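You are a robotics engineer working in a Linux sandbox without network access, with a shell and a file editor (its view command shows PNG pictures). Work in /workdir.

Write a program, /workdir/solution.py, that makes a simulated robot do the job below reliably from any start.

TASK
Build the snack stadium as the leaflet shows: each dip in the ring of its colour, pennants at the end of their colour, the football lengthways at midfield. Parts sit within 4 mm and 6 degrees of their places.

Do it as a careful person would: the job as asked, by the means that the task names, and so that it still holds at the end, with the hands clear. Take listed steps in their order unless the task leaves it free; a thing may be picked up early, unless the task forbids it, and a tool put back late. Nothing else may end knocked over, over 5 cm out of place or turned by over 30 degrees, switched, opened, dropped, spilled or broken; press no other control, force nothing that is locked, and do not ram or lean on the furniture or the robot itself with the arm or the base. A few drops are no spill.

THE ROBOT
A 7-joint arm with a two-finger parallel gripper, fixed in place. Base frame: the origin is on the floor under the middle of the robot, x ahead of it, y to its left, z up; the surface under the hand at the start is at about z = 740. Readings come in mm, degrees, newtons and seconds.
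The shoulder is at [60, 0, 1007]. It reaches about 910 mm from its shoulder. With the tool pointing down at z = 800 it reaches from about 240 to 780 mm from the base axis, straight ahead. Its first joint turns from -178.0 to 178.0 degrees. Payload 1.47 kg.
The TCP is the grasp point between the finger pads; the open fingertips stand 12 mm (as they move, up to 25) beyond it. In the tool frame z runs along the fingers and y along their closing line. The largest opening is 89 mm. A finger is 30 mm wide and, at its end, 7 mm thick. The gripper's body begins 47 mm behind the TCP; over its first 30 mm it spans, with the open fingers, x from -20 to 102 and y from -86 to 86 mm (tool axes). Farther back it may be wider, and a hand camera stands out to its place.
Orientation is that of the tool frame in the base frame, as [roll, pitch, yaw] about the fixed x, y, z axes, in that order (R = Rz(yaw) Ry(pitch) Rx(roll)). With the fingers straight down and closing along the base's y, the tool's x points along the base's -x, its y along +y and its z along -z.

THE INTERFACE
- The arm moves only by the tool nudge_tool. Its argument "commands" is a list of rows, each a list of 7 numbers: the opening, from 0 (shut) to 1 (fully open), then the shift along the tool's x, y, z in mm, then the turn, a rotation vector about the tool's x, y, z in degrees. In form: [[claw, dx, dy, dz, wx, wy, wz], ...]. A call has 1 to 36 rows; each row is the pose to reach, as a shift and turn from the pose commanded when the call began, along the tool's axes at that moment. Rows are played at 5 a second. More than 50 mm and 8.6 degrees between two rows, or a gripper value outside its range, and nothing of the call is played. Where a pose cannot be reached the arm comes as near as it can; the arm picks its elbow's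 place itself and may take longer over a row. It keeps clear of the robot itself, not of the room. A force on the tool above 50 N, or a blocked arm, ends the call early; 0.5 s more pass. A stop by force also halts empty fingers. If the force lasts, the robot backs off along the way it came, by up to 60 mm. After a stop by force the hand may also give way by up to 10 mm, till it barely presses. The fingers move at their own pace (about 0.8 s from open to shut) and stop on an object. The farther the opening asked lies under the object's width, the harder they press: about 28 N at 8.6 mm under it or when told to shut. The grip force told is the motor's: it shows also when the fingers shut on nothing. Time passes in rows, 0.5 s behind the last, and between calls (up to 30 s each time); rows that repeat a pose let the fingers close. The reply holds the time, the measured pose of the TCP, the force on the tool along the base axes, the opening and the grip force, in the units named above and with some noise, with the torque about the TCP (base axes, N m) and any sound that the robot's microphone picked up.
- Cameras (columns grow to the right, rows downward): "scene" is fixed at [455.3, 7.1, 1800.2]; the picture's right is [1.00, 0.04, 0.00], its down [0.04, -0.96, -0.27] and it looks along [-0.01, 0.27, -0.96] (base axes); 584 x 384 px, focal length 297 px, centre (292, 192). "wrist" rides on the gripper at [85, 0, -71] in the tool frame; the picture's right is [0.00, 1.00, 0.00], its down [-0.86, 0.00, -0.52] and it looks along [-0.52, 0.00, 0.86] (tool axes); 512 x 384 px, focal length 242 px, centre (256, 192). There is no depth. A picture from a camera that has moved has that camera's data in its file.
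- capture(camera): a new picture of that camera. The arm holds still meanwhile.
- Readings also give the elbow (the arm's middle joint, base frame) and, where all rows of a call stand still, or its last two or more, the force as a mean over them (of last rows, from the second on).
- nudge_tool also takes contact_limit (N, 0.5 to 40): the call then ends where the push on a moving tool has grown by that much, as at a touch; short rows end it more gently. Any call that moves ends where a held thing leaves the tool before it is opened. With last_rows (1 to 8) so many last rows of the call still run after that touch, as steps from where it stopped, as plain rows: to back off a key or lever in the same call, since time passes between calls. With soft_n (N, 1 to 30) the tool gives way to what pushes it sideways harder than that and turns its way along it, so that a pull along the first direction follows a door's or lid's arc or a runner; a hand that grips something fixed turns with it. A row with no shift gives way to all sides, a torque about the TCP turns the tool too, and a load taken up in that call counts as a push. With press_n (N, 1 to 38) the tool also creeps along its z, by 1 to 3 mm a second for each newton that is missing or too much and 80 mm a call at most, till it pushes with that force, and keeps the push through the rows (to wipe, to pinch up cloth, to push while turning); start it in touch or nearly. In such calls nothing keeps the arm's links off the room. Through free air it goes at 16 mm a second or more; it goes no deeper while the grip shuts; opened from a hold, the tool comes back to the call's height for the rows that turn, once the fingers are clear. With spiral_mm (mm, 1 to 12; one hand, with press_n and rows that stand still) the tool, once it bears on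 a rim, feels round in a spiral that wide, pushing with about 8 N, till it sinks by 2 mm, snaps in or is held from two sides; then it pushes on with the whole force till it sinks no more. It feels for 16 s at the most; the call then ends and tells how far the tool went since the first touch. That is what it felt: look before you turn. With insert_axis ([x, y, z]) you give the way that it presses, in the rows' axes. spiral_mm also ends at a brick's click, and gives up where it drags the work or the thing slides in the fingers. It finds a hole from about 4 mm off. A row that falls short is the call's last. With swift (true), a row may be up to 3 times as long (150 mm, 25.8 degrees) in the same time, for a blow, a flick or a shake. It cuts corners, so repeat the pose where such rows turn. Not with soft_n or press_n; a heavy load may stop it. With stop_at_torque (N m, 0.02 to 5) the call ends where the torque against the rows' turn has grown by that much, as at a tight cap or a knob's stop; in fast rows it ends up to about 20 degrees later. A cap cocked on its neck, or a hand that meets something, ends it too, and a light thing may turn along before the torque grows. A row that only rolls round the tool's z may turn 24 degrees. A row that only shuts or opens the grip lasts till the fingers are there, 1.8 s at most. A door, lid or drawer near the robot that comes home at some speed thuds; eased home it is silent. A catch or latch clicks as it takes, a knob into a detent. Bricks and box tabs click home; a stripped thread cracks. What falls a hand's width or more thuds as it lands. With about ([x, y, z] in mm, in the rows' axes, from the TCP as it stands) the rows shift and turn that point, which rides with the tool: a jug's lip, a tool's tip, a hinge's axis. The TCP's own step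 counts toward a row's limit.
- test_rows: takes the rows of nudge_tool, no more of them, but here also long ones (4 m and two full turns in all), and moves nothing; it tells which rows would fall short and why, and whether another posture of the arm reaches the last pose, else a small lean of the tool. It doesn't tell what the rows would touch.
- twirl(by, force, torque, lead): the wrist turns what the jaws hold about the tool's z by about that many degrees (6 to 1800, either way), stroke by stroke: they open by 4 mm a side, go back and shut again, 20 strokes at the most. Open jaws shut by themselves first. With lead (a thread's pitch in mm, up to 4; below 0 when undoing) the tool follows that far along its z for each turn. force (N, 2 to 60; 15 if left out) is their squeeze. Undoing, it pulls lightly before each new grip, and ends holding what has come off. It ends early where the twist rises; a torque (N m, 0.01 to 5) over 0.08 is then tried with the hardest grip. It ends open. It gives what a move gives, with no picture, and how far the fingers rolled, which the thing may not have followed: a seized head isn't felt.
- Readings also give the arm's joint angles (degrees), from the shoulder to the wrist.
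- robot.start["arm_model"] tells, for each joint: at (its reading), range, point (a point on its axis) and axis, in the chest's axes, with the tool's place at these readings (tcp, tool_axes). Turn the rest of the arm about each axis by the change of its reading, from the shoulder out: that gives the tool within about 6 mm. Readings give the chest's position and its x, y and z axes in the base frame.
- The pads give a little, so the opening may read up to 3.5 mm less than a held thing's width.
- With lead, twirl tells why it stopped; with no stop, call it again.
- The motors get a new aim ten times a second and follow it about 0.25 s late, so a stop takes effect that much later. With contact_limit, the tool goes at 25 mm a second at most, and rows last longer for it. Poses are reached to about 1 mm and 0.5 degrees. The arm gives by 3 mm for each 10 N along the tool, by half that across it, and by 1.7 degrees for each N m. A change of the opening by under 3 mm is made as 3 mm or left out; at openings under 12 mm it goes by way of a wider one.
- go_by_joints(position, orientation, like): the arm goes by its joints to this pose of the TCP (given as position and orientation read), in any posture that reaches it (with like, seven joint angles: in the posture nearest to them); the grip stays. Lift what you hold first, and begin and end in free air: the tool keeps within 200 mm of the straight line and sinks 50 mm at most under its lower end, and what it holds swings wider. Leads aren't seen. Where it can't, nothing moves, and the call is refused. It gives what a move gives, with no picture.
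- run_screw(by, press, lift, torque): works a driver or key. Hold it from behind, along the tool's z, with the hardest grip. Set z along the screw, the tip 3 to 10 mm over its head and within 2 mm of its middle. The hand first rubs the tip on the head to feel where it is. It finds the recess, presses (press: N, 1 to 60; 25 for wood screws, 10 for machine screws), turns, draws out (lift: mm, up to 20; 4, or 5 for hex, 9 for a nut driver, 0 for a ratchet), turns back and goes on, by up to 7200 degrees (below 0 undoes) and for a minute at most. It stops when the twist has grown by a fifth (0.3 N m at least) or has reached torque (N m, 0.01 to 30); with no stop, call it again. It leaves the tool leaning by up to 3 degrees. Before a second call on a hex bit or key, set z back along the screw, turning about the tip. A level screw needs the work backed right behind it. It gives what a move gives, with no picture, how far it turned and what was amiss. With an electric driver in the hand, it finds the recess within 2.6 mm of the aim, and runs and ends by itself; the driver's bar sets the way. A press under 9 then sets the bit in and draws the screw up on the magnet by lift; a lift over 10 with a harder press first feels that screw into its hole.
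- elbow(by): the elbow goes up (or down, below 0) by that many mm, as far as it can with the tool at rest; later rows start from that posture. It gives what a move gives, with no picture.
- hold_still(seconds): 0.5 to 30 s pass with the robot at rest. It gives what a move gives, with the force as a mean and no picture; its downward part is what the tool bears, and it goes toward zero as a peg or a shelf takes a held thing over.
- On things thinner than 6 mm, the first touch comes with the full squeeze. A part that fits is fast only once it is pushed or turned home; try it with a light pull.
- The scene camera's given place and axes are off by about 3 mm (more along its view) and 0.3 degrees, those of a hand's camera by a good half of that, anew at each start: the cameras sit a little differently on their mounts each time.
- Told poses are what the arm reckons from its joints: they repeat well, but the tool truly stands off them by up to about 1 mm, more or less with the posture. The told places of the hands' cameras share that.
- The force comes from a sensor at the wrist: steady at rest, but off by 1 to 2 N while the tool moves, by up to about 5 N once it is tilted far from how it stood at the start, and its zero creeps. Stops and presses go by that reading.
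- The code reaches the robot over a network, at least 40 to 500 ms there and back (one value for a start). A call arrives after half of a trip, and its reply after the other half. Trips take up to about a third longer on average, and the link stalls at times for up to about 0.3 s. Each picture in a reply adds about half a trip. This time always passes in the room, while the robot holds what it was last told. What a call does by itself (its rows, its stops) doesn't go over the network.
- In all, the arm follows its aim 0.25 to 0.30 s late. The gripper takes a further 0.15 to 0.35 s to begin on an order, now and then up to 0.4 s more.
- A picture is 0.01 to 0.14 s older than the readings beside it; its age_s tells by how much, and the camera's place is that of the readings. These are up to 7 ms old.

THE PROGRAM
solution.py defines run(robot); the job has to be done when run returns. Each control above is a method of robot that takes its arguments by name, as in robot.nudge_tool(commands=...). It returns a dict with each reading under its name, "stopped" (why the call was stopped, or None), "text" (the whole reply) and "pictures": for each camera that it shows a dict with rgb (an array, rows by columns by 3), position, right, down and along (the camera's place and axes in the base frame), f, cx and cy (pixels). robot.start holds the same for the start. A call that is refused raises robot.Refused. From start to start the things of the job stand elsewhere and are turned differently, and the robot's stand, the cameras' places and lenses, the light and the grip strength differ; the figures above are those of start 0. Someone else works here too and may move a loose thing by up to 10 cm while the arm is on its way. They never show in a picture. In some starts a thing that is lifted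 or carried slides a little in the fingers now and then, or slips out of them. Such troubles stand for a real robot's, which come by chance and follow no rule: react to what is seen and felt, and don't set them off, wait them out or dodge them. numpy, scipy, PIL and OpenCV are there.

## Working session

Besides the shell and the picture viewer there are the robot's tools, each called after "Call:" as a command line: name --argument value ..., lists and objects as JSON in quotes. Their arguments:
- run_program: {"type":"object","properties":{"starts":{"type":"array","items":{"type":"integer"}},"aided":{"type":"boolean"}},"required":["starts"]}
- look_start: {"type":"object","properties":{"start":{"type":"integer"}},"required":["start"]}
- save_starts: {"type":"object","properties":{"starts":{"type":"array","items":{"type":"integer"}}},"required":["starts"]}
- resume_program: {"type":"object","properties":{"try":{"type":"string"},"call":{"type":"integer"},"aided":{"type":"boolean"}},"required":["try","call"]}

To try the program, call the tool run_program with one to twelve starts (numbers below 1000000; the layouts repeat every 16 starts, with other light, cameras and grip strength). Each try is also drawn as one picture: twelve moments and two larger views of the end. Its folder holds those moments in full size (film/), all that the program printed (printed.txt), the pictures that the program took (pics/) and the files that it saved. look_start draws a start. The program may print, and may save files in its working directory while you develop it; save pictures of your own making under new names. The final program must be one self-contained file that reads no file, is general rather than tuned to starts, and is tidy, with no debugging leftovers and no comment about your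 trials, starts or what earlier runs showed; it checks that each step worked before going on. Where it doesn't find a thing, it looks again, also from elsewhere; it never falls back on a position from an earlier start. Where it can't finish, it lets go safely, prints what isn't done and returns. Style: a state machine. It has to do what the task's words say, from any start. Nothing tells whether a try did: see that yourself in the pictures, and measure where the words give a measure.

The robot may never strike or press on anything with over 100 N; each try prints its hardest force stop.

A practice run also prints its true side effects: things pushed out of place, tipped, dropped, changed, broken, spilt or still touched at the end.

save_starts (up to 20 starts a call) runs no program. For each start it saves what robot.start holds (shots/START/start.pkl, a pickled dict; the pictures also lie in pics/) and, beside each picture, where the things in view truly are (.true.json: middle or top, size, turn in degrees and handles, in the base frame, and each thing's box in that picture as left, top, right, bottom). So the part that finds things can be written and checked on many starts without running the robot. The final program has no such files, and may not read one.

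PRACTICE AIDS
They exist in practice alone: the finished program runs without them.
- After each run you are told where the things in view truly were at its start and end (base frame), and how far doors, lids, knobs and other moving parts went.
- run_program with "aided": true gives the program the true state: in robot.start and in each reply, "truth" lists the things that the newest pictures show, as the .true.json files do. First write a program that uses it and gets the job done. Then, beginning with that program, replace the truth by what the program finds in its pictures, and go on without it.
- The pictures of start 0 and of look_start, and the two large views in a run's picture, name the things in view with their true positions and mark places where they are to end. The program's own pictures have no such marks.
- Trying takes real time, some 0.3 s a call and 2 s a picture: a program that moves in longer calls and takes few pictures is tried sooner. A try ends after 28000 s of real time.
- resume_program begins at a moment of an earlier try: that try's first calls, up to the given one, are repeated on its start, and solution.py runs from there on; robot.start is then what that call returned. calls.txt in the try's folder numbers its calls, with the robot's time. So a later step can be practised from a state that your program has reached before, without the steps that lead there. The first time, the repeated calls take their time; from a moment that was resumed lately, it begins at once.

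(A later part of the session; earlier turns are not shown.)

```bash
cd /workdir; cat src/e_hunt.py src/e_world.py
```

```text
# ---------------------------------------------------------------- finding a part that has tumbled

VIEWPOINTS = unit(np.array([(np.sqrt(1 - z * z) * np.cos(2.4 * k), np.sqrt(1 - z * z) * np.sin(2.4 * k), z)
                            for k, z in enumerate(np.linspace(-0.995, 0.995, 200))], np.float32))
EDGE_POINTS, COAT_POINTS = 40, 24


@lru_cache(None)
def aspects(shape):
    """What shows of the thing from each of the viewpoints: edge points, the same moved along their edges, and coated spots."""
    random, points, coats = np.random.default_rng(0), [], []
    for direction in VIEWPOINTS:
        eye = shape.middle[:3, 3] + 330 * direction
        edges, along = shape.outline(eye)
        shown = np.flatnonzero(~hidden(edges, eye, [(shape, np.eye(4))], -0.2) & (abs(along @ direction) < 0.9))
        shown = shown[np.linspace(0, len(shown) - 1, EDGE_POINTS).astype(int)]
        around = unit(np.cross(direction, np.eye(3)))[:, None] * np.array([-1.5, 1.5])[:, None]
        inner = np.all([hidden(shape.skin + side - 200 * direction, eye + 1e4 * direction, [(shape, np.eye(4))], 0) for side in around.reshape(-1, 3)], 0)
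        front = ~hidden(shape.skin, eye, [(shape, np.eye(4))], -0.2)
        weights = front * (0.05 + inner)
        spots = shape.skin[random.choice(len(weights), COAT_POINTS, p=weights / weights.sum())]
        points.append(np.r_[edges[shown], edges[shown] + along[shown], spots])
        coats.append(np.searchsorted(list(shape.coats.values())[1:], spots[:, 2]))
    return np.pad(points, ((0, 0), (0, 0), (0, 1)), constant_values=1).transpose(0, 2, 1).astype(np.float32), np.array(coats)


class Hunt:
    """Rates many poses of one thing at once, by its edges and its coats in several pictures."""

    def __init__(self, shape, pictures, known, terrain, board):
        self.shape, self.pictures, self.terrain, self.board, self.layers = shape, pictures, terrain, board, []
        corners = shape.corners[ConvexHull(shape.corners).vertices]
        self.probes = np.r_[corners[::len(corners) // 25 + 1], shape.skin[::len(shape.skin) // 25 + 1]]
        for picture in pictures:
            free = picture.clear.copy()
            for other, at in known:
                for corners, _ in other.solids:
                    if apply(inv(picture.camera) @ at, corners)[:, 2].min() > 20:
                        cv2.fillConvexPoly(free, cv2.convexHull(picture.project(apply(at, corners)).round().astype(np.int32)), 0)
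            free = cv2.erode(free, np.ones((3, 3)))
            tensor = edge_tensor(picture.image)
            edges = tensor[..., :2] * (free / (cv2.GaussianBlur(tensor[..., 2], (0, 0), 1) + 150))[..., None]
            coats = [likeness(picture.tints, paint) * free for paint in shape.coats]
            self.layers.append(np.dstack([free, edges, *coats]).astype(np.float32))

    def focus(self, blur):
        self.maps = [cv2.GaussianBlur(layers, (0, 0), blur).reshape(-1, layers.shape[2]) for layers in self.layers]

    def rate(self, poses):
        points, coats = aspects(self.shape)
        poses, n = poses.astype(np.float32), EDGE_POINTS
        middles = (poses @ self.shape.middle[:, 3].astype(np.float32))[:, :3]
        edge, coat, seen = np.zeros((3, len(poses)), np.float32)
        for picture, maps in zip(self.pictures, self.maps):
            aspect = (((picture.eye.astype(np.float32) - middles)[:, None] @ poses[:, :3, :3])[:, 0] @ VIEWPOINTS.T).argmax(1)
            q = (picture.lens @ inv(picture.camera)[:3]).astype(np.float32) @ poses @ points[aspect]
            u, v = (q[:, k] / np.maximum(q[:, 2], 1) for k in (0, 1))
            du, dv = u[:, n:2 * n] - u[:, :n], v[:, n:2 * n] - v[:, :n]
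            height, width = picture.clear.shape
            cells = ((v + 0.5).clip(0, height - 1).astype(np.int32) * width + (u + 0.5).clip(0, width - 1).astype(np.int32)) * maps.shape[1]
            free, cosine, sine = (maps.take(cells[:, :n] + k) for k in range(3))
            edge += (((dv * dv - du * du) * cosine - 2 * du * dv * sine) / (du * du + dv * dv + 1e-6)).mean(1)
            coat += maps.take(cells[:, 2 * n:] + 3 + coats[aspect]).mean(1)
            seen += free.mean(1)
        return edge.clip(0) * (coat + 0.05 * seen) / (seen + 1) ** 2

    def scattered(self, random, count, point, spread):
        """Poses all round the point: lying on the table, or dropped in any turn onto what stands there."""
        rests, chances = self.shape.rests
        askew = random.random(count) < 0.45
        steps = np.zeros((count, 6))
        steps[:, :2], steps[:, 5] = point[:2] + random.normal(0, spread, (count, 2)), random.uniform(-180, 180, count)
        poses = twists(steps) @ rests[random.choice(len(rests), count, p=chances)]
        poses[askew] = poses[askew] @ twists(random.normal(0, 1, (askew.sum(), 6)) * (0, 0, 0, 30, 30, 30))
        poses = poses @ inv(self.shape.middle)
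        on_table, on_top = (-gaps.min(1) for gaps in self.clearances(poses))
        poses[:, 2, 3] += on_table + (on_top - on_table) * random.uniform(-0.7, 1.7, count).clip(0, 1)
        return poses

    def clearances(self, poses):
        """How high points of the thing are over table or board, and over what stands on them."""
        points = self.probes @ poses[:, :3, :3].transpose(0, 2, 1) + poses[:, None, :3, 3]
        i, j = np.moveaxis(self.terrain.cells(points), -1, 0)
        on_board = (abs(apply(inv(self.board), points)[..., :2]) < (160, 120)).all(-1)
        return points[..., 2] - self.terrain.floor - DECK * on_board, points[..., 2] - self.terrain.maps[0][i, j] + 1

    def worth(self, poses):
        """The rating, less for poses that sink into the table or hang over everything."""
        over_table, over_all = (gaps.min(1) for gaps in self.clearances(poses))
        return self.rate(poses) / (1 + (over_table.clip(None, 0) / 4) ** 2 + (over_all.clip(0) / 12) ** 2)

    def candidates(self, point, spread, most=12):
        """Distinct likely poses near the point: the best of many random ones, each bettered by small random steps."""
        random, middle = np.random.default_rng(len(self.pictures)), self.shape.middle
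        size = norm(apply(inv(middle), self.shape.corners), axis=1).max()
        poses = np.concatenate([self.scattered(random, 10000, point, spread) for _ in range(5 + int(spread / 4))])
        for blur, count, stride, rounds in ((2.5, 4000, 4, 12), (1.8, 1200, 3, 25), (1.0, 300, 1.5, 40)):
            self.focus(blur)
            scores = np.concatenate([self.worth(part) for part in np.array_split(poses, len(poses) // 4000 + 1)])
            best = np.argsort(-scores)[:count]
            poses, scores = poses[best], scores[best]
            for _ in range(rounds):
                steps = random.normal(0, stride, (count, 6)) * (random.random((count, 6)) < 0.5) * np.repeat([1, 90 / size], 3)
                tried = poses @ middle @ twists(steps) @ inv(middle)
                tried_scores = self.worth(tried)
                better = tried_scores > scores
                poses[better], scores[better] = tried[better], tried_scores[better]
        chosen = []
        for at in poses[np.argsort(-scores)]:
            if len(chosen) < most and all(self.shape.unlike(at, other) > 4 for other in chosen):
                chosen.append(at)
        return chosen
# ---------------------------------------------------------------- what stands where

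NOMINAL_TABLE = 740.0
NEAREST, FARTHEST, HIGHEST = 200, 1000, 160
ON_TABLE = (4, 4, 0.6, 0.15, 0.15, 5)


class Thing:
    """One thing. Its pose is kept relative to the board once it stands on it, and is None while it is lost."""

    def __init__(self, kind):
        self.kind, self.shape = kind, kind.shape
        self.base = self.local = self.last_seen = self.slot = None
        self.unsure, self.misses = False, 0

    @property
    def at(self):
        return self.local if self.base is None or self.local is None else self.base.last_seen @ self.local

    @property
    def seen(self):
        return self.last_seen if self.at is None else self.at

    @property
    def centre(self):
        return self.seen[:3] @ self.shape.middle[:, 3]

    @property
    def tumbled(self):
        return self.at[2, 2] < np.cos(np.radians(9))

    def put(self, at, base=None, unsure=False):
        self.base, self.last_seen, self.unsure, self.misses = base, at, unsure, 0
        self.local = at if base is None else inv(base.last_seen) @ at

    def lose(self):
        self.last_seen = self.seen
        self.base = self.local = self.slot = None
        self.unsure = False


class Terrain:
    """The height of everything on the table, grown by each of three margins."""

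    CELL, HALF, MARGINS = 2, 800, (2, 6, 14)

    def __init__(self, bodies, middle, floor):
        self.corner, self.floor = middle[:2] - self.HALF, floor
        heights = np.zeros((2 * self.HALF // self.CELL,) * 2, np.float32)
        for shape, at in bodies:
            for corners, planes in shape.solids:
                cells = self.cells(apply(at, corners))
                grid = lattice(*(range(low, high + 1) for low, high in zip(cells.min(0), cells.max(0))))
                planes = planes @ inv(at)
                slack = 1.0 - (grid * self.CELL + self.corner) @ planes[:, :2].T - planes[:, 3]
                rising = planes[:, 2] > -1e-3
                top = (slack[:, rising] / planes[rising, 2].clip(1e-3)).min(1)
                foot = (slack[:, ~rising] / planes[~rising, 2]).max(1, initial=-1e9)
                keep = top > np.maximum(foot, floor)
                np.maximum.at(heights, tuple(grid[keep].astype(int).T), top[keep] - 1.0)
        self.maps = [np.maximum(cv2.dilate(heights, cv2.getStructuringElement(cv2.MORPH_ELLIPSE, (margin + 1,) * 2)) + margin, floor + 1)
                     for margin in self.MARGINS]

    def cells(self, points):
        return np.round((points[..., :2] - self.corner) / self.CELL).astype(int).clip(0, 2 * self.HALF // self.CELL - 1)

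    def rise(self, points):
        """How far the points would have to rise to keep each margin."""
        i, j = self.cells(points).T
        return [(heights[i, j] - points[:, 2]).max() for heights in self.maps]


class World:
    def __init__(self, slots, middle):
        self.middle, self.ground = middle, shift(*middle)
        self.board, self.rack, self.footprints = Thing(BOARD), [], []
        kinds = sorted((slot.kind for slot in slots), key=lambda kind: -np.ptp(kind.shape.corners, axis=0).max())
        self.things = [self.board, Thing(LEAFLET), Thing(HOLDER)] + [Thing(kind) for kind in kinds]

    @property
    def table(self):
        return self.ground[2, 3]

    def level(self, T, height=0.0):
        """The pose, set upright at this height over the table."""
        T = inv(self.ground) @ T
        return self.ground @ flat(T[0, 3], T[1, 3], height, bearing(T[:3, 0]))

    def standing(self, thing, at):
        """The nearest pose in which the thing stands upright on the table, on the board or as it is supplied."""
        return self.level(at, min((0, DECK, thing.kind.stands), key=lambda z: abs(self.table + z - at[2, 3])))

    def bodies(self, *without):
        return self.rack + [(thing.shape, thing.at) for thing in self.things if thing.at is not None and thing not in without]

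    def terrain(self, *without):
        ghosts = [(thing.shape, thing.last_seen) for thing in self.lost() if thing.last_seen is not None and thing not in without]
        return Terrain(self.bodies(*without) + ghosts, self.middle, self.table)

    def inland(self, points):
        """How far the points lie within the part of the table that is known to be there: that between the things found on it."""
        sides = ConvexHull(np.concatenate(self.footprints)[:, :2]).equations
        return -(points[..., :2] @ sides[:, :2].T + sides[:, 2]).max(-1)

    def free_spots(self, terrain, shoulder, most=6):
        """Roomy spots within easy reach, each with a cost."""
        grid = self.middle[:2] + lattice(span(-600, 600, 15), span(-600, 600, 15))
        grid = grid[self.inland(grid) > 25]
        empty = (terrain.maps[0] < self.table + 1.5).astype(np.uint8)
        room = terrain.CELL * cv2.distanceTransform(empty, cv2.DIST_L2, 5)[tuple(terrain.cells(grid).T)]
        costs = 0.06 * (100 - room).clip(0) + 0.015 * (abs(norm(grid - shoulder[:2], axis=1) - 470) - 70).clip(0)
        spots = []
        for i in np.argsort(costs):
            if len(spots) < most and all(norm(grid[i] - spot) > 70 for _, spot in spots):
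                spots.append((costs[i], grid[i]))
        return spots

    def lost(self):
        return [thing for thing in self.things if thing.at is None]

    def vacant(self, kind, at):
        """Whether such a thing may stand there on the table: in the arm's range, the leaflet behind the board, and in nothing else."""
        radius, points, board = norm(at[:2, 3]), apply(at, kind.shape.skin[::3]), self.board.at
        if board is not None:
            foot = apply(inv(board), [at[:3, 3]]) * (1, 1, 0) + UP
            if BOARD.shape.depth(foot)[0] > 0 or kind is LEAFLET and radius < norm(board[:2, 3]):
                return False
        return NEAREST < radius < FARTHEST and all((other.depth(apply(inv(there), points)) > -2).mean() < 0.35 for other, there in self.bodies())

    def measure(self, thing, start, pictures, spread=ON_TABLE, reaches=(5, 3, 2, 1.5, 1.5), prior=None):
        """Fit the thing in the pictures; returns the fit and how well its paint matches there."""
        others = self.bodies(thing)
        found = fit(thing.shape, start, pictures, spread, others, reaches=reaches, prior=prior)
        if found.support < 0.75 and found.count >= 25 and 2 <= spread[0] <= 5:
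            moves = start @ scatter(x=2 * spread[0], y=2 * spread[1], yaw=4 * bool(thing.kind.period)) @ inv(start)
            start = seek(thing.shape, start if prior is None else prior, pictures, moves, others)
            other = fit(thing.shape, start, pictures, spread, others, reaches=(2.5, 1.5, 1.5))
            found = other if other.support > found.support + 0.1 else found
        return found, paint_match(thing.shape, found.at, pictures, others)

    def find(self, things, pictures, middle, half):
        """Search the pictures for these lost things, within a square around middle. What was missed before needs less evidence."""
        sweeps = {}
        for kind in dict.fromkeys(thing.kind for thing in things):
            wanted = [thing for thing in things if thing.kind is kind]
            sweep = sweeps.setdefault(kind.cell, Sweep(pictures, middle, half, kind.cell))
            rest = flat(0, 0, self.table + kind.stands, bearing(self.middle) - 90 - kind.period / 2)
            spread = ON_TABLE if kind.cell < 4 else (16, 16, 3, 0.6, 0.6, 20)
            vacant = (pair for pair in sweep.candidates(kind.shape, rest, kind.period) if self.vacant(kind, pair[1]))
            ranked, needed = [], kind.evidence * 0.88 ** min(wanted[0].misses, 2)
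            for score, start in islice(vacant, 2 * len(wanted) + 4):
                start = self.level(start, kind.stands)
                if kind in PENNANTS.values():
                    start = max((start @ turn("z", yaw) for yaw in range(0, 360, 10)),
                                key=lambda T: paint_match(kind.shape, T, pictures))
                found, paint = self.measure(wanted[0], start, pictures, spread, (kind.cell + 2, 4, 3, 2, 1.5))
                if found.support > 0.42 * needed and found.support * paint > 0.2 * needed:
                    ranked.append((score * found.support * paint, found.at))
            for _, at in sorted(ranked, key=lambda entry: -entry[0]):
                if wanted and self.vacant(kind, at):
                    wanted.pop().put(self.level(at, kind.stands))
                    self.footprints.append(apply(at, kind.shape.corners[kind.shape.corners[:, 2] < 3] if kind not in WALLS else [(0, 0, 0)]))
                    if kind in WALLS and len(self.rack) < 4:
                        self.rack.append((RACK_BAY, self.level(at)))

    def hunt(self, thing, pictures, point, spread, guess=None):
        """The thing's pose around the point, however it lies, or None. A guess settles what the marks leave open."""
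        if not pictures:
            return None
        shape, others = thing.shape, self.bodies(thing)
        known = [(other.shape, other.at) for other in self.things
                 if other.at is not None and other is not thing and other.kind not in (BOARD, HOLDER)]
        hunt = Hunt(shape, pictures, known, self.terrain(thing), self.ground if self.board.at is None else self.board.at)

        def merit(found, worth):
            stripes = abs(mark_match(shape, found.at, pictures, others)) if thing.kind in WALLS else 0
            return found.support ** 3 * worth * min(found.count, 300) * (1 + stripes)

        def best_of(starts):
            fits = [fit(shape, start, pictures, (4, 4, 4, 5, 5, 5), others, start @ shape.middle, (3, 2, 1.5, 1.5)) for start in starts]
            return max(zip(fits, hunt.worth(np.array([found.at for found in fits]))), key=lambda pair: merit(*pair))

        found, _ = best_of(hunt.candidates(point, spread) + ([] if guess is None else [guess]))
        lengthways = np.eye(3)[np.ptp(shape.corners, axis=0).argmax()]
        found, worth = best_of([found.at @ shift(*mm * lengthways) for mm in (-8, -4, 0, 4, 8)])
        centre = (found.at @ shape.middle)[:3, 3]
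        remote = self.inland(centre) < -250 or norm(centre[:2]) > FARTHEST or centre[2] > self.table + HIGHEST
        if found.support < 0.5 or found.count < 60 or worth < 0.07 or remote:
            return None
        twins = found.at @ np.array(thing.kind.twins)
        marks = np.array([mark_match(shape, at, pictures, others) for at in twins])
        if thing.kind in WALLS and np.ptp(marks) < 0.15:
            return None
        at = twins[np.argmax(marks + (0 if guess is None else 0.05 * twins[:, :3, 2] @ guess[:3, 2]))]
        standing, over_table = self.standing(thing, at), apply(inv(self.ground) @ at, shape.corners)[:, 2].min()
        return standing if max(gap(standing, at)) < 4 else raised(at, -over_table * (over_table < 2))

    def unmoved(self, thing, pictures):
        """Whether the pictures fail to show that the thing has left its place."""
        found = fit(thing.shape, thing.at, pictures, (1.5, 1.5, 1, 0.3, 0.3, 1.5), self.bodies(thing), reaches=(2.5, 1.5))
        return found.count < 25 or found.support > 0.45

    def confirm(self, thing, pictures):
        """Refresh where the thing stands. False where the pictures show that it is gone, None where they can't tell."""
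        standing = self.standing(thing, thing.at)
        if thing.base is not None:
            found, paint = self.measure(thing, thing.at, pictures, (0.6, 0.6, 0.3, 0.2, 0.2, 1.5), (2.5, 1.5, 1.5))
        elif max(gap(standing, thing.at)) < 4 or not thing.kind.grips:
            found, paint = self.measure(thing, thing.at, pictures, prior=standing)
        else:
            others, frame = self.bodies(thing), shift(*thing.centre)
            found, paint = fit(thing.shape, thing.at, pictures, (1, 1, 0.3, 0.5, 0.5, 1), others, frame), 1
            if found.support < 0.4:
                loose = fit(thing.shape, thing.at, pictures, (2, 2, 2, 2, 2, 2), others, frame, (8, 6, 4, 3, 2, 1.5))
                if loose.support > 0.55 and thing.shape.unlike(loose.at, thing.at) < 4:
                    return None
        if found.count < 25:
            return None
        if found.support < 0.4:
            return False if found.support < 0.25 or paint < 0.3 else None
        thing.put(found.at, thing.base)
        return True
```

```bash
cd /workdir; cat src/f_arm.py src/g_plan.py
```

```text
# ---------------------------------------------------------------- the arm

FULL_OPENING = 89.0
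WRIST_BEHIND, WRIST_ASIDE, ARM_LENGTH = 247.0, 76.0, 648.0


class Interrupted(Exception):
    """A move ended before its goal."""


def eased(curve, mm, degrees):
    """Poses along curve(0..1) that start and end gently and lie no farther apart than this."""
    probes = [curve(s) for s in np.linspace(0, 1, 17)]
    steps = np.array([gap(a, b) for a, b in zip(probes, probes[1:])]) / (mm, degrees)
    way = np.r_[0, np.cumsum(steps.max(1) + 1e-6)]
    t = np.linspace(0, 1, int(np.ceil(1.5 * way[-1])) + 1)[1:]
    return [curve(s) for s in np.interp(way[-1] * (t - np.sin(2 * np.pi * t) / (4 * np.pi)), way, np.linspace(0, 1, 17))]


def straight(start, goal, mm=30, degrees=6):
    step = untwist(inv(start) @ goal)
    return eased(lambda s: start @ twist(s * step), mm, degrees)


def spaced(start, poses):
    """The poses, with more between those that lie too far apart for a row."""
    result = []
    for a, b in zip([start] + poses, poses):
        step = untwist(inv(a) @ b)
        count = int(max(norm(step[:3]) / 47, norm(step[3:]) / 7.7)) + 1
        result += [a @ twist(step * (k + 1) / count) for k in range(count)]
    return result


class Arm:
    def __init__(self, robot):
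        self.robot = robot
        self.read(robot.start)
        self.aim, self.claw, self.idle = self.at, self.opening, self.force
        self.shoulder = robot.start["chest position"] + np.array(robot.start["arm_model"]["point"][1]) @ np.array(robot.start["chest axes"])
        self.told_mount = inv(self.at) @ told_camera(robot.start["pictures"]["wrist"])
        self.mount, self.gains = np.eye(4), np.ones(3)

    def read(self, reply):
        self.at = pose(reply["position"], Rotation.from_euler("xyz", reply["orientation"], degrees=True).as_matrix())
        self.opening, self.stopped, self.joints = reply["opening"], reply["stopped"], reply["joint angles"]
        self.force, self.torque = np.array(reply["ft_force"]), np.array(reply["ft_torque"])

    def rows(self, poses):
        """The poses as rows from the aim; their rotation vectors run on smoothly past a half turn."""
        steps = [np.zeros(6)]
        for T in poses:
            step = untwist(inv(self.aim) @ T)
            other = np.r_[step[:3], step[3:] - 360 * unit(step[3:])]
            steps.append(min(step, other, key=lambda option: norm(option - steps[-1])))
        return [[float(np.clip(self.claw / FULL_OPENING, 0, 1)), *step.tolist()] for step in steps[1:]]

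    def play(self, poses, touch=None):
        """Run through the poses. Returns whether a push of touch newtons ended the move."""
        limits, poses = {} if touch is None else {"contact_limit": touch}, spaced(self.aim, poses)
        while poses:
            count = next((i for i, T in enumerate(poses[:36]) if i and gap(self.aim, T)[1] > 165), 36)
            part, poses = poses[:count], poses[count:]
            self.read(self.robot.nudge_tool(commands=self.rows(part), **limits))
            if touch and "as much as was asked" in (self.stopped or ""):
                way = [a @ twist(s * untwist(inv(a) @ b)) for a, b in zip([self.aim] + part, part) for s in np.linspace(0, 1, 16)]
                self.aim = min(way, key=lambda T: np.hypot(*gap(T, self.at)))
                return True
            distance, angle = gap(self.at, part[-1])
            if self.stopped or distance > 8 or angle > 3:
                self.aim = self.at
                raise Interrupted(self.stopped or "the arm fell short")
            self.aim = part[-1]
        return False

    def press(self, newtons, seconds):
        """Creep straight down till the push is this strong, and give way to what pushes sideways."""
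        rows = self.rows([self.aim] * int(min(5 * seconds, 36)))
        self.read(self.robot.nudge_tool(commands=rows, press_n=max(1.0, float(newtons + self.idle[2])), insert_axis=(-self.aim[2, :3]).tolist(),
                                        soft_n=1 + min(float(norm(self.idle[:2])), 5)))
        self.aim = self.at

    def settle(self, poses):
        """Run through the poses in free air and come to rest; the reading then trims the reckoned aim."""
        self.play(poses + poses[-1:] * 3)
        error, self.idle = untwist(inv(self.aim) @ self.at), self.force
        self.aim = self.aim @ twist(error * (1.0 if norm(error[:3]) > 1.5 else 0.4))

    def rest(self):
        self.play([self.aim] * 3)

    def set_jaws(self, opening):
        self.claw = opening
        self.play([self.aim] * 4)

    @property
    def wound(self):
        """Whether upper arm or forearm have rolled far over, or the wrist has bent the other way."""
        return abs(self.joints[2]) > 60 or abs(self.joints[4]) > 90 or self.joints[5] < 0

    def straighten(self, goal):
        """Go by the joints to the goal, into the plain posture."""
        angles = Rotation.from_matrix(goal[:3, :3]).as_euler("xyz", degrees=True)
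        like = [float(self.polar(goal)[0]), -15, 0, 115, 0, 80, 0]
        self.read(self.robot.go_by_joints(position=goal[:3, 3].tolist(), orientation=angles.tolist(), like=like))
        self.aim = self.at

    def look(self):
        """A wrist picture, placed by the hand's own reading so that what is seen and what is done agree."""
        shot = self.robot.capture(camera="wrist")["pictures"]["wrist"]
        tool = pose(self.at[:3, 3], (told_camera(shot) @ inv(self.told_mount))[:3, :3])
        return Picture(shot, tool @ self.told_mount @ self.mount, tool, self.opening, self.gains)

    def polar(self, T):
        """Azimuth, radius and height about the shoulder, spin from the outward direction, and the hand's lean."""
        hand, offset = T @ FLIP, T[:3, 3] - self.shoulder
        lean = swing(hand[2, :3], UP)
        spin = wrap(bearing((hand @ inv(lean))[:3, 0]) - bearing(offset))
        return np.r_[bearing(offset), norm(offset[:2]), T[2, 3], spin, untwist(lean)[3:5]]

    def unpolar(self, q):
        return flat(*self.shoulder[:2], q[2], q[0]) @ flat(q[1], 0, 0, q[3]) @ twist(np.r_[0, 0, 0, q[4:], 0]) @ FLIP

    def slack(self, T):
        """How much reach is to spare at this pose."""
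        d = apply(inv(T), self.shoulder) + (0, 0, WRIST_BEHIND)
        return ARM_LENGTH - np.hypot(d[2], norm(d[:2]) - WRIST_ASIDE)

    def wrist_room(self, T):
        """How much room is to spare between the wrist and the robot's own column."""
        return (apply(T, (0, 0, -WRIST_BEHIND)) - self.shoulder)[:2] @ unit((T[:3, 3] - self.shoulder)[:2]) - 150

    def route(self, start, goal, terrain, points, lowest, margin=8, pace=42):
        """Up, round the shoulder and down, so that the points (tool frame) pass over everything. The last joint turns the way that it can."""
        a, b = self.polar(start), self.polar(goal)
        if start is self.aim and abs(a[3]) > 120 and a[3] * self.joints[6] > 0:
            a[3] -= 360 * np.sign(a[3])
        s = np.linspace(0, 1, 41)
        needs = []
        for q in a + np.outer(s, b - a):
            placed = apply(self.unpolar(q), points)
            needs.append(q[2] + max(0, terrain.rise(placed)[-1] + margin, lowest - placed[:, 2].min()))
        needs = np.maximum(needs, np.maximum(np.r_[needs[1:], 0], np.r_[0, needs[:-1]]))
        heights = np.minimum(np.maximum.accumulate(needs), np.maximum.accumulate(needs[::-1])[::-1])
        heights = (heights - abs(s - s[:, None]) * max(gap(start, goal)[0], 100)).max(1)

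        def over(t):
            q = a + t * (b - a)
            q[2] = np.interp(t, s, heights)
            return self.unpolar(q)

        return straight(start, over(0), 0.7 * pace) + eased(over, pace, 7.5) + straight(over(1), goal, 0.7 * pace)

    def reaches(self, poses):
        """Whether the robot says that it can follow these poses."""
        chosen = [poses[round(i)] for i in np.linspace(0, len(poses) - 1, min(36, len(poses)))]
        try:
            return not self.robot.test_rows(commands=self.rows(chosen)).get("would fall short")
        except self.robot.Refused:
            return False
# ---------------------------------------------------------------- choosing a grip

FACINGS = [turn("y", angle) @ turn("z", spin) for angle in range(0, 360, 15) for spin in (0, 180)]


@dataclass
class Stance:
    """How the hand stands to a thing: which of the thing's like sides it faces, its lean, and its opening."""
    cost: float
    turned: np.ndarray
    lean: np.ndarray
    opening: float
    back: float = 0             # how far the open hand has to draw back along its fingers before it can rise


@dataclass
class Plan:
    cost: float
    thing: Thing
    slot: Slot
    grip: Grip
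    pick: Stance
    place: Stance
    rest: np.ndarray = None     # where the part is to be put down, if not in its seat


def level(tool):
    return tool[2, 2] > -0.1


def hand_rise(terrain, tool, opening):
    """How far the hand would have to rise to keep each margin. A level hand is only used with the wrist bulging upward."""
    points = apply(tool, hand_shape(round(opening)).skin)
    if level(tool):
        points[-len(WRIST):, 2] = points[-len(WRIST):, 2].clip(tool[2, 3] - 55)
    return terrain.rise(points)


def crowding(terrain, tool, grip, opening):
    """The cost of having the hand here, both open and shut; infinite where it would touch something."""
    rise = np.max([hand_rise(terrain, tool, w) for w in (opening, grip.width)], 0)
    return np.inf if rise[0] > 0 else 4.0 * (rise[1] > 0) + 1.0 * (rise[2] > 0)


def slant(tool):
    """The cost of holding the hand this far from upright."""
    degrees = np.degrees(np.arccos(np.clip(-tool[2, 2], -1, 1)))
    return 0.004 * max(0, degrees - 35) ** 2 if degrees < 94 else np.inf


def stances(arm, terrain, at, turns, grip, leans=(0,)):
    """The two best ways to have this grip on a thing at this pose, which may be turned in any of these ways."""
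    options = []
    for turned in turns:
        for angle in leans if slant(at @ turned @ grip.tool) < np.inf else ():
            lean = about(PADS, turn("x", angle))
            tool = at @ turned @ grip.tool @ lean
            slack = min(arm.slack(tool), arm.slack(shift(0, 0, 130) @ tool))
            if level(tool) and tool[:2, 2] @ unit(tool[:2, 3] - arm.shoulder[:2]) > 0.45:
                break
            if slack < 8:
                continue
            _, radius, _, spin, *_ = arm.polar(tool)
            if abs(spin) < 170 and arm.wrist_room(tool) > -40:
                cost = slant(tool) + 0.6 * abs(angle) + 0.08 * max(0, 35 - slack) + 0.05 * max(0, -arm.wrist_room(tool))
                cost += 0.004 * abs(spin) + 0.08 * max(0, abs(spin) - np.interp(radius, [200, 320], [40, 125]))
                openings = [min(grip.width + room + 0.6 * abs(angle), FULL_OPENING) for room in (20, 14, 9)]
                options.append(min((Stance(cost + 0.8 * i + crowding(terrain, tool, grip, opening), turned, lean, opening)
                                    for i, opening in enumerate(openings)), key=lambda stance: stance.cost))
            break
    return sorted((stance for stance in options if stance.cost < np.inf), key=lambda stance: stance.cost)[:2]


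def grazes(shape, held, opening, margin):
    """Whether the hand comes this near to a part that stands so in the tool frame."""
    return hand_shape(round(opening)).depth(apply(held, shape.skin)).max() > -margin


def drawn_back(terrain, shape, at, tool, opening):
    """How far the open hand has to draw back along its fingers before it can rise clear of the part; None if it can't."""
    for back in range(0, 90, 8):
        T = tool @ shift(0, 0, -back)
        if grazes(shape, inv(T) @ at, opening, 1) or hand_rise(terrain, T, opening)[0] > 0:
            return None
        if not any(grazes(shape, inv(raised(T, mm)) @ at, opening, 3) for mm in range(8, 200, 6)):
            return back
    return None


def plans(arm, world, thing, slots):
    """Ways to take the thing to one of the slots with one of its own grips."""
    terrain, kind = world.terrain(thing), thing.kind
    for grip in kind.grips:
        picks = stances(arm, terrain, thing.at, kind.turns, grip, (0, 4, -4, 8, -8, 12, -12, 16, -16))
        for slot in slots if picks else ():
            for pick, place in product(picks, stances(arm, terrain, world.board.at @ slot.seat, kind.turns, grip)):
                yield Plan(grip.cost + pick.cost + place.cost, thing, slot, grip, pick, place)


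def makeshift_grips(terrain, thing):
    """Every pinch from every side, with as much of the pads on the part as the fingertips' room allows."""
    for turned, pinch in product(thing.kind.turns, thing.kind.pinches):
        at, tip = thing.at @ turned, fingertip(pinch.width)
        slope, tips = abs((at @ pinch.line)[2, 1]), lattice([-15, 15], np.outer((1, -1), pinch.width / 2 + np.array([0, 7])).ravel(), [tip])
        for facing in FACINGS if slope < 0.65 else ():
            rising, skew = (at @ pinch.line @ facing)[2, :3], pinch.skew * facing[2, :3] * np.sign(facing[2, 2])
            for share in (0, 0.4, 0.65, 0.8, 0.9) if rising[2] < -0.25 else ():
                tool = pinch.line @ facing @ shift(*skew) @ shift(15 * share * np.clip(4 * rising[0], -1, 1), 0, 11 * (1 - share) - tip)
                if terrain.rise(apply(at @ tool, tips))[0] <= 0:
                    yield turned, Grip(tool, pinch.width, pinch.cost + 10 * slope + 4 * share, True)


def perches(arm, world, terrain, kind, slots):
    """A wall can be laid across a tower's top, where a level hand gets at both its faces beside the tower."""
    onward = sorted(((grip.cost + place.cost, grip) for grip, slot in product(kind.grips, slots) if abs(grip.tool[0, 3]) > 26
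                     for place in stances(arm, terrain, world.board.at @ slot.seat, kind.turns, grip)[:1]), key=lambda pair: pair[0])
    distinct = list({grip: cost for cost, grip in reversed(onward)}.items())[:-9:-1]
    for _, lying in ON_FACE:
        places = []
        for (x, y), yaw, along in product(CORNERS, range(0, 360, 18), (10, -10)):
            at = world.board.at @ flat(x, y, DECK + TOWER_HEIGHT + 4, yaw) @ shift(along, 0, 0) @ lying @ inv(kind.shape.middle)
            if terrain.rise(apply(raised(at, 2), kind.shape.skin))[0] <= 0:
                costs = (cost + pick.cost for grip, cost in distinct for pick in stances(arm, terrain, at, kind.turns, grip))
                places += [(0.7 * cost, at, None) for cost in islice(costs, 1)]
        yield 0, places


def resting_places(arm, world, terrain, kind, slots):
    """Groups of (cost, pose, slot) in which a part may be put down; each comes with the regrips that it leaves to do."""
    if kind in WALLS:
        yield from perches(arm, world, terrain, kind, slots)
    if kind in PENNANTS.values():
        yield 0, [(3.0 * bool(yaw), world.board.at @ slot.seat @ turn("z", yaw), slot) for slot in slots for yaw in range(0, 360, 20)]
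    spots = world.free_spots(terrain, arm.shoulder)
    for regrips, lying in kind.rests:
        lying = lying @ inv(kind.shape.middle)
        poses = [(cost, world.level(flat(*spot, 0, yaw), -apply(lying, kind.shape.corners)[:, 2].min()) @ lying)
                 for cost, spot in spots for yaw in range(0, 360, 30)]
        yield regrips, [(cost + 4 * max(0, at[:2, 2] @ unit(at[:2, 3] - arm.shoulder[:2])), at, None) for cost, at in poses]


def rightings(arm, world, thing, slots):
    """Ways to take a part that lies anyhow, and to put it down so that it is nearer to standing; the likeliest come first."""
    terrain, kind, freshest = world.terrain(thing), thing.kind, min(slots, key=lambda slot: slot.attempts)
    groups = [(regrips, [place for place in places if terrain.rise(apply(raised(place[1], 2), kind.shape.skin))[0] <= 0 or place[2]])
              for regrips, places in resting_places(arm, world, terrain, kind, slots)]
    options = [(8 + 12 * regrips + grip.cost + 5 * abs((places[0][1] @ grip.tool)[2, 1]), turned, grip, places)
               for turned, grip in makeshift_grips(terrain, thing) for regrips, places in groups if places]
    options = [(cost + slant(thing.at @ turned @ grip.tool) + slant(places[0][1] @ grip.tool), cost, turned, grip, places)
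               for cost, turned, grip, places in options]
    for guess, cost, turned, grip, places in sorted(options, key=lambda option: option[0]):
        lowest = apply(places[0][1] @ grip.tool, hand_shape(round(grip.width)).corners)[:, 2].min()
        picks = stances(arm, terrain, thing.at, [turned], grip) if guess < np.inf and lowest > world.table + 1 else []
        from_camera = norm(apply(inv(grip.tool), kind.shape.skin) - arm.told_mount[:3, 3], axis=1).min()
        if picks and from_camera > 22 and not grazes(kind.shape, inv(grip.tool), grip.width + 4, 0.5):
            found = []
            for extra, at, slot in places:
                seat = at if slot is None else world.board.at @ slot.seat
                found += [Plan(cost + picks[0].cost + extra + place.cost, thing, slot or freshest, grip, picks[0], place, None if slot else at)
                          for place in stances(arm, terrain, seat, [inv(seat) @ at], grip)]
            yield from sorted(found, key=lambda plan: plan.cost)[:3]
```

```bash
cd /workdir; sed -n 1,330p src/h_job.py
```

```text
# ---------------------------------------------------------------- the job

OVER_ALL, CARRY_HEIGHT = 128.0, 40.0
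ALL_ROUND = ((-100, (-5, 10)), (-45, (55, 42, -5)), (0, (-5, 10, 35)), (45, (55, 42, -5)), (100, (-5, 10)))
FROM_ABOVE = tuple((spin, (20, 35, 0)) for spin in (-100, -35, 35, 100))
MOST_ATTEMPTS = 8
MOST_MISHAPS = 20


class State(Enum):
    SURVEY = auto()
    CALIBRATE = auto()
    LOCATE = auto()
    CHOOSE = auto()
    UNWIND = auto()
    SEARCH = auto()
    EXAMINE = auto()
    APPROACH = auto()
    GRASP = auto()
    CARRY = auto()
    ALIGN = auto()
    INSERT = auto()
    RELEASE = auto()
    VERIFY = auto()
    RECOVER = auto()
    SET_DOWN = auto()
    INSPECT = auto()
    FINISH = auto()
    END = auto()


class Job:
    def __init__(self, robot):
        self.arm = Arm(robot)
        self.slots = leaflet_steps()
        scene = told_camera(robot.start["pictures"]["scene"])
        middle = apply(scene, (0, 0, (NOMINAL_TABLE - scene[2, 3]) / scene[2, 2]))
        self.world = World(self.slots, middle)
        self.plan = self.held = self.source = self.home = None
        self.surveys = self.searches = self.inspections = self.mishaps = self.tries = 0
        self.calibrated, self.pictures, self.failed_picks, self.lain = False, [], [], []

    def work(self, state=State.UNWIND):
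        while state is not State.END:
            try:
                state = getattr(self, state.name.lower())()
            except Exception as reason:
                print("Interrupted in {}: {}".format(state.name, reason))
                self.mishaps += 1
                if state in (State.APPROACH, State.GRASP):
                    self.failed_picks.append(self.pick_pose())
                state = State.RECOVER if self.mishaps < MOST_MISHAPS else State.FINISH if self.mishaps < MOST_MISHAPS + 3 else State.END
        self.report()

    # ---- helpers

    @property
    def at_home(self):
        return self.home is not None and max(gap(self.arm.aim, self.home)) < 10

    def open_slots(self):
        return [slot for slot in self.slots if not any(thing.slot is slot for thing in self.world.things)]

    def bulk(self):
        """Points on the hand and on what it holds, in the tool frame."""
        points = hand_shape(round(max(self.arm.claw, self.arm.opening))).skin
        return points if self.held is None else np.r_[points, apply(self.held, self.plan.thing.shape.skin)]

    def terrain(self):
        return self.world.terrain(*([] if self.held is None else [self.plan.thing]))

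    def headroom(self):
        """How high over the table to move: low with a load, unless something stands unseen."""
        return OVER_ALL if self.held is None or self.world.lost() else CARRY_HEIGHT

    def margin(self):
        return 8 + (0 if self.held is None else self.plan.thing.kind.sag)

    def above(self, T, terrain):
        """The pose, raised till hand and load are over everything."""
        points = apply(T, self.bulk())
        return raised(T, max(0, terrain.rise(points)[-1] + self.margin(), self.world.table + self.headroom() - points[:, 2].min()))

    def way_to(self, goal, over=None):
        terrain, lowest = self.terrain(), self.world.table + (over or self.headroom())
        return self.arm.route(self.arm.aim, self.above(goal, terrain), terrain, self.bulk(), lowest, self.margin(), 42 if self.held is None else 25)

    def travel(self, goal, over=None):
        self.arm.settle(self.way_to(goal, over))

    def lower(self, goal, touch=5):
        """Go straight to the goal where nothing should be in the way."""
        if self.arm.play(straight(self.arm.aim, goal, 12), touch):
            raise Interrupted("something is in the way")
        self.arm.settle([goal])

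    def view(self, point, spin, tilt, distance):
        """A tool pose from which the wrist camera sees the point clear of the fingers."""
        heading = bearing(point - self.arm.shoulder) + spin
        tool = flat(*point, heading) @ FLIP @ turn("y", tilt)
        return tool @ shift(*-self.arm.told_mount[:3, 3] - distance * unit(np.array([-0.4, 0, 0.92])))

    def look_around(self, point, distance, views=ALL_ROUND):
        """Pictures of the point from those of the views that the arm can take."""
        arm, pictures = self.arm, []
        arm.set_jaws(FULL_OPENING)
        for spin, tilts in sorted(views, reverse=bool(arm.polar(arm.aim)[3] > 0)):
            for tilt in tilts:
                way = self.way_to(self.view(point, spin, tilt, distance))
                if arm.slack(way[-1]) > 5 and arm.wrist_room(way[-1]) > 0 and arm.reaches(way):
                    arm.settle(way)
                    pictures.append(arm.look())
                    break
        return pictures

    def watch(self, picture, point):
        """Check the board and the loose things around the point; what is gone becomes lost."""
        for thing in self.world.things:
            wanted = thing.at is not None and thing.base is None and thing.kind is not LEAFLET
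            if wanted and not (self.held is not None and thing is self.plan.thing):
                near = norm(apply(thing.at, thing.shape.corners)[:, :2] - point[:2], axis=1).min() < 170
                if near and (thing is self.plan.thing or not self.world.unmoved(thing, [picture])):
                    if self.world.confirm(thing, [picture]) is False:
                        thing.lose()

    def pick_pose(self, plan=None):
        plan = plan or self.plan
        return plan.thing.seen @ plan.pick.turned @ plan.grip.tool @ plan.pick.lean

    def options(self, things, slots):
        """Plans in the order in which to try them: a part that has tumbled comes first, and what has been tried late."""
        arm, world = self.arm, self.world

        def cost(plan):
            failed = sum(max(gap(T, self.pick_pose(plan))) < 10 for T in self.failed_picks)
            futile = 0 if plan.rest is None else sum(plan.thing.shape.unlike(T, plan.rest) < 25 for T in self.lain + [plan.thing.at])
            return plan.cost + 3 * plan.slot.attempts + 6 * failed + 10 * futile

        def ranked(*sources):
            return sorted(chain(*sources), key=cost)

        seats = {thing: [slot for slot in slots if slot.kind is thing.kind] for thing in things}
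        for thing in things:
            if thing.tumbled:
                yield from ranked(plans(arm, world, thing, seats[thing]), islice(rightings(arm, world, thing, seats[thing]), 60))[:60]
        upright = [thing for thing in things if not thing.tumbled]
        yield from ranked(*(plans(arm, world, thing, seats[thing]) for thing in upright))[:25]
        for thing in upright:
            yield from ranked(islice(rightings(arm, world, thing, seats[thing]), 30))

    def feasible(self):
        """Whether the hand gets round the part at both ends of the plan, and the arm can follow."""
        arm, world, plan = self.arm, self.world, self.plan
        terrain, shape = world.terrain(plan.thing), plan.thing.shape
        pick, place = self.pick_pose(), self.target() @ plan.grip.tool
        if plan.grip.makeshift or plan.thing.tumbled:
            plan.pick.back = drawn_back(terrain, shape, plan.thing.at, pick, plan.pick.opening)
        if plan.grip.makeshift:
            plan.place.back = drawn_back(terrain, shape, self.target(), place, plan.place.opening)
        if plan.pick.back is None or plan.place.back is None:
            return False
        hand, lowest = hand_shape(round(plan.pick.opening)).skin, world.table + OVER_ALL
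        return arm.reaches(arm.route(arm.aim, pick, terrain, hand, lowest) + arm.route(pick, place, terrain, hand, lowest))

    def built_in(self, kind, point):
        """The part of this kind that sits nearest to the point."""
        placed = [thing for thing in self.world.things if thing.kind is kind and thing.slot]
        return min(placed, key=lambda thing: norm(thing.at[:2, 3] - point[:2]))

    def bearers(self):
        """The parts that are to take the held one."""
        kind, seat = self.plan.slot.kind, self.world.board.at @ self.plan.slot.seat
        if kind in WALLS:
            return [self.built_in(TOWER, apply(seat, (x, 0, 0))) for x in (-130, 130)]
        if kind is SCOREBOARD:
            return [self.built_in(LONG_WALL, seat[:3, 3])]
        return [self.built_in(TOWER, seat[:3, 3])] if kind in PENNANTS.values() else []

    def target(self):
        """Where the held part is to end, going by where its bearers really stand."""
        if self.plan.rest is not None:
            return self.plan.rest @ self.plan.place.turned
        kind, seat = self.plan.slot.kind, self.world.board.at @ self.plan.slot.seat
        bearers = [inv(seat) @ thing.at for thing in self.bearers()]
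        if kind in WALLS:
            a, b = (min(apply(T, circle(11, TOWER_HEIGHT, n=4)), key=lambda p: abs(p[0])) for T in bearers)
            seat = seat @ flat(*(a + b)[:2] / 2, 0, bearing(b - a))
        elif kind is SCOREBOARD:
            seat = seat @ shift(0, apply(bearers[0], (0, 0, WALL_HEIGHT))[1], 0)
        elif bearers:
            seat = seat @ shift(*apply(bearers[0], (0, 0, TOWER_HEIGHT))[:2], 0)
        return seat @ self.plan.place.turned

    def place_pose(self, height=0.0):
        return raised(self.target(), height) @ inv(self.held)

    def misplacement(self, thing, slot):
        """How far (mm, degrees) the thing's middle is from where it should be."""
        seat, middle = self.world.board.at @ slot.seat, thing.shape.middle
        turns = thing.kind.turns if thing.kind.period else [turn("z", bearing((inv(seat) @ thing.at)[:3, 0]))]
        return min((gap(seat @ turned @ middle, thing.at @ middle) for turned in turns), key=lambda errors: errors[1])

    def book(self, thing):
        """Count the thing as built in if it sits in an open seat."""
        for slot in self.open_slots():
            distance, angle = self.misplacement(thing, slot)
            if slot.kind is thing.kind and distance < thing.kind.tolerance and angle < 4:
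                thing.put(thing.at, self.world.board)
                thing.slot = slot

    def gripping(self):
        return abs(self.arm.opening - self.plan.grip.width) < 3 + 1.5 * self.plan.grip.makeshift

    def check_grip(self):
        if not self.gripping():
            raise Interrupted("the {} is not in the hand".format(self.plan.thing.kind.name))

    def measure_held(self, picture):
        """Correct the part's place in the hand where it has slid or twisted. A wall, seen edge on, shows only a long slide."""
        kind, expected = self.plan.thing.kind, picture.tool @ self.held
        if kind in WALLS:
            frame = pose(apply(picture.tool, PADS), expected[:3, :3])
            found = fit(kind.shape, expected, [picture], (0.3, 1, 15, 0.1, 0.1, 1), frame=frame, reaches=(3, 2, 1.5, 1.5, 1, 1))
            slide = (inv(expected) @ found.at)[2, 3]
            if slide < -13 and not self.plan.grip.makeshift:
                self.held = self.held @ shift(0, 0, slide + 3)
        elif self.tries == 0:
            highest = (7 if kind in DIPS.values() else 1) - (self.plan.grip.tool @ self.held)[2, 3]
            frame, sunk = shift(*expected[:3, 3]), seek(kind.shape, expected, [picture], raised(scatter(z=15), highest - 15))
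            kept, slid = (fit(kind.shape, start, [picture], (0.4, 0.4, z, 0.2, 0.2, kind.wobble), frame=frame, reaches=(2.5, 1.5, 1.5))
                          for start, z in ((expected, 0.4), (sunk, 1.5)))
            has_slid = slid.support > max(kept.support + 0.08, 0.35) and abs(slid.at[2, 3] - expected[2, 3]) > 2.5
            step = untwist(inv(expected) @ (slid if has_slid else kept).at)
            self.held = self.held @ flat(0, 0, step[2] * has_slid, step[5] * (abs(step[5]) > 1.5))
        if self.plan.grip.makeshift or self.tries and kind not in WALLS:
            kept, found = (fit(kind.shape, picture.tool @ self.held, [picture], spread, frame=picture.tool @ shift(*PADS))
                           for spread in ((0.1,) * 6, (1.5, 0.4, 1.5, 1, 5, 1)))
            self.held = inv(picture.tool) @ found.at if found.support > max(0.5, kept.support + 0.03) else self.held
        self.plan.thing.put(picture.tool @ self.held)

    def feel_for_floor(self):
        """Bring the fingertips as low beside a thin part as what it lies on allows."""
        arm = self.arm
        arm.set_jaws(self.plan.grip.width + 5)
        arm.play(straight(arm.aim, raised(arm.aim, -5), 1.5) + [raised(arm.aim, -5)] * 2, touch=2.5)
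        arm.play([raised(arm.aim, 1.6)] * 3)

    def give_up_part(self):
        """Turn the plan into one that returns the held part to where it was taken from."""
        plan = self.plan
        plan.rest, plan.place, self.tries = self.source @ inv(plan.pick.turned), plan.pick, 0
        return State.CARRY

    # ---- states

    def survey(self):
        """Look the whole table over, from other places each time, for whatever is lost."""
        arm, world = self.arm, self.world
        self.surveys += 1
        offset = (0, 9, -9)[self.surveys % 3 - 1]
        side = np.sign(arm.polar(arm.aim)[0] - bearing(world.middle - arm.shoulder))
        stations = [(450, 33, 415, a) for a in (40, 13, -13, -40)] + [(640, 33, 415, a) for a in (-46, -23)]
        stations += [(805, 62, 525, -12), (640, 33, 415, 0), (805, 62, 525, 12), (640, 33, 415, 23), (640, 33, 415, 46)]
        arm.set_jaws(FULL_OPENING)
        self.pictures = []
        for radius, tilt, distance, azimuth in stations:
            spot = flat(*arm.shoulder[:2], world.table, bearing(world.middle - arm.shoulder) + side * azimuth + offset)
            way = self.way_to(self.view(apply(spot, (radius, 0, 0)), 0, tilt, distance), over=275)
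            if arm.reaches(way):
                arm.settle(way)
                self.pictures.append(arm.look())
        if not self.pictures:
            raise Interrupted("no view of the table can be reached")
        if self.calibrated:
            return State.LOCATE
        gains = white_balance(self.pictures)
        arm.gains = arm.gains * gains
        for picture in self.pictures:
            picture.image *= gains
        world.find([thing for thing in world.lost() if thing.kind in (BOARD, LEAFLET)], self.pictures, world.middle, 600)
        return State.CHOOSE if world.board.at is None else State.CALIBRATE

    def calibrate(self):
        """Learn the wrist camera's true mount and the table's plane from views of the board."""
        arm, world = self.arm, self.world
        pictures, fits = [], []
        for spin, tilt, distance in ((-130, 0, 255), (-45, 22, 225), (45, 0, 255), (130, 22, 225), (0, 10, 225)):
            self.travel(self.view(apply(world.board.at, (0, 0, DECK)), spin, tilt, distance))
            pictures.append(arm.look())
            rough, _ = world.measure(world.board, world.board.at, pictures[-1:], (5, 5, 5, 1, 1, 2))
            fits.append(world.measure(world.board, rough.at, pictures[-1:], (5, 5, 5, 1, 1, 2))[0])
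            if fits[-1].support < 0.5:
                self.world = World(self.slots, world.middle)
                return State.CHOOSE
        arm.mount, world.ground = calibrate(pictures, fits)
        world.board.put(world.ground)
        self.pictures += pictures
        for picture in self.pictures:
            picture.camera = picture.camera @ arm.mount
        self.calibrated = True
        return State.LOCATE

    def locate(self):
        """Find in the survey's pictures whatever is lost."""
        world = self.world
        for thing in world.things:
            if thing.at is not None and thing.base is None and world.confirm(thing, self.pictures) is False:
                thing.lose()
        world.find(world.lost(), self.pictures, world.middle, 600)
        for thing in world.lost():
            thing.misses += 1
            if thing.kind.grips and world.board.at is not None and (self.lain or thing.misses > 2):
                found = world.hunt(thing, self.pictures, world.middle, 250)
                if found is not None:
                    thing.put(found, unsure=True)
        return State.CHOOSE

    def search(self):
        """Look for a lost thing around where it was, standing or lying."""
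        world = self.world
        self.searches += 1
        thing = next(thing for thing in world.lost() if thing.last_seen is not None)
        point = np.r_[thing.centre[:2], world.table]
        pictures = self.look_around(point, 330)
        before, thing.last_seen = thing.last_seen, None
        if not pictures:
            return State.CHOOSE
        world.find(world.lost(), pictures, point, 150 + norm(thing.shape.corners, axis=1).max())
        for spread in (70, 170) if thing.kind.grips else ():
            found = world.hunt(thing, pictures, point, spread, before if thing.at is None else thing.at)
```

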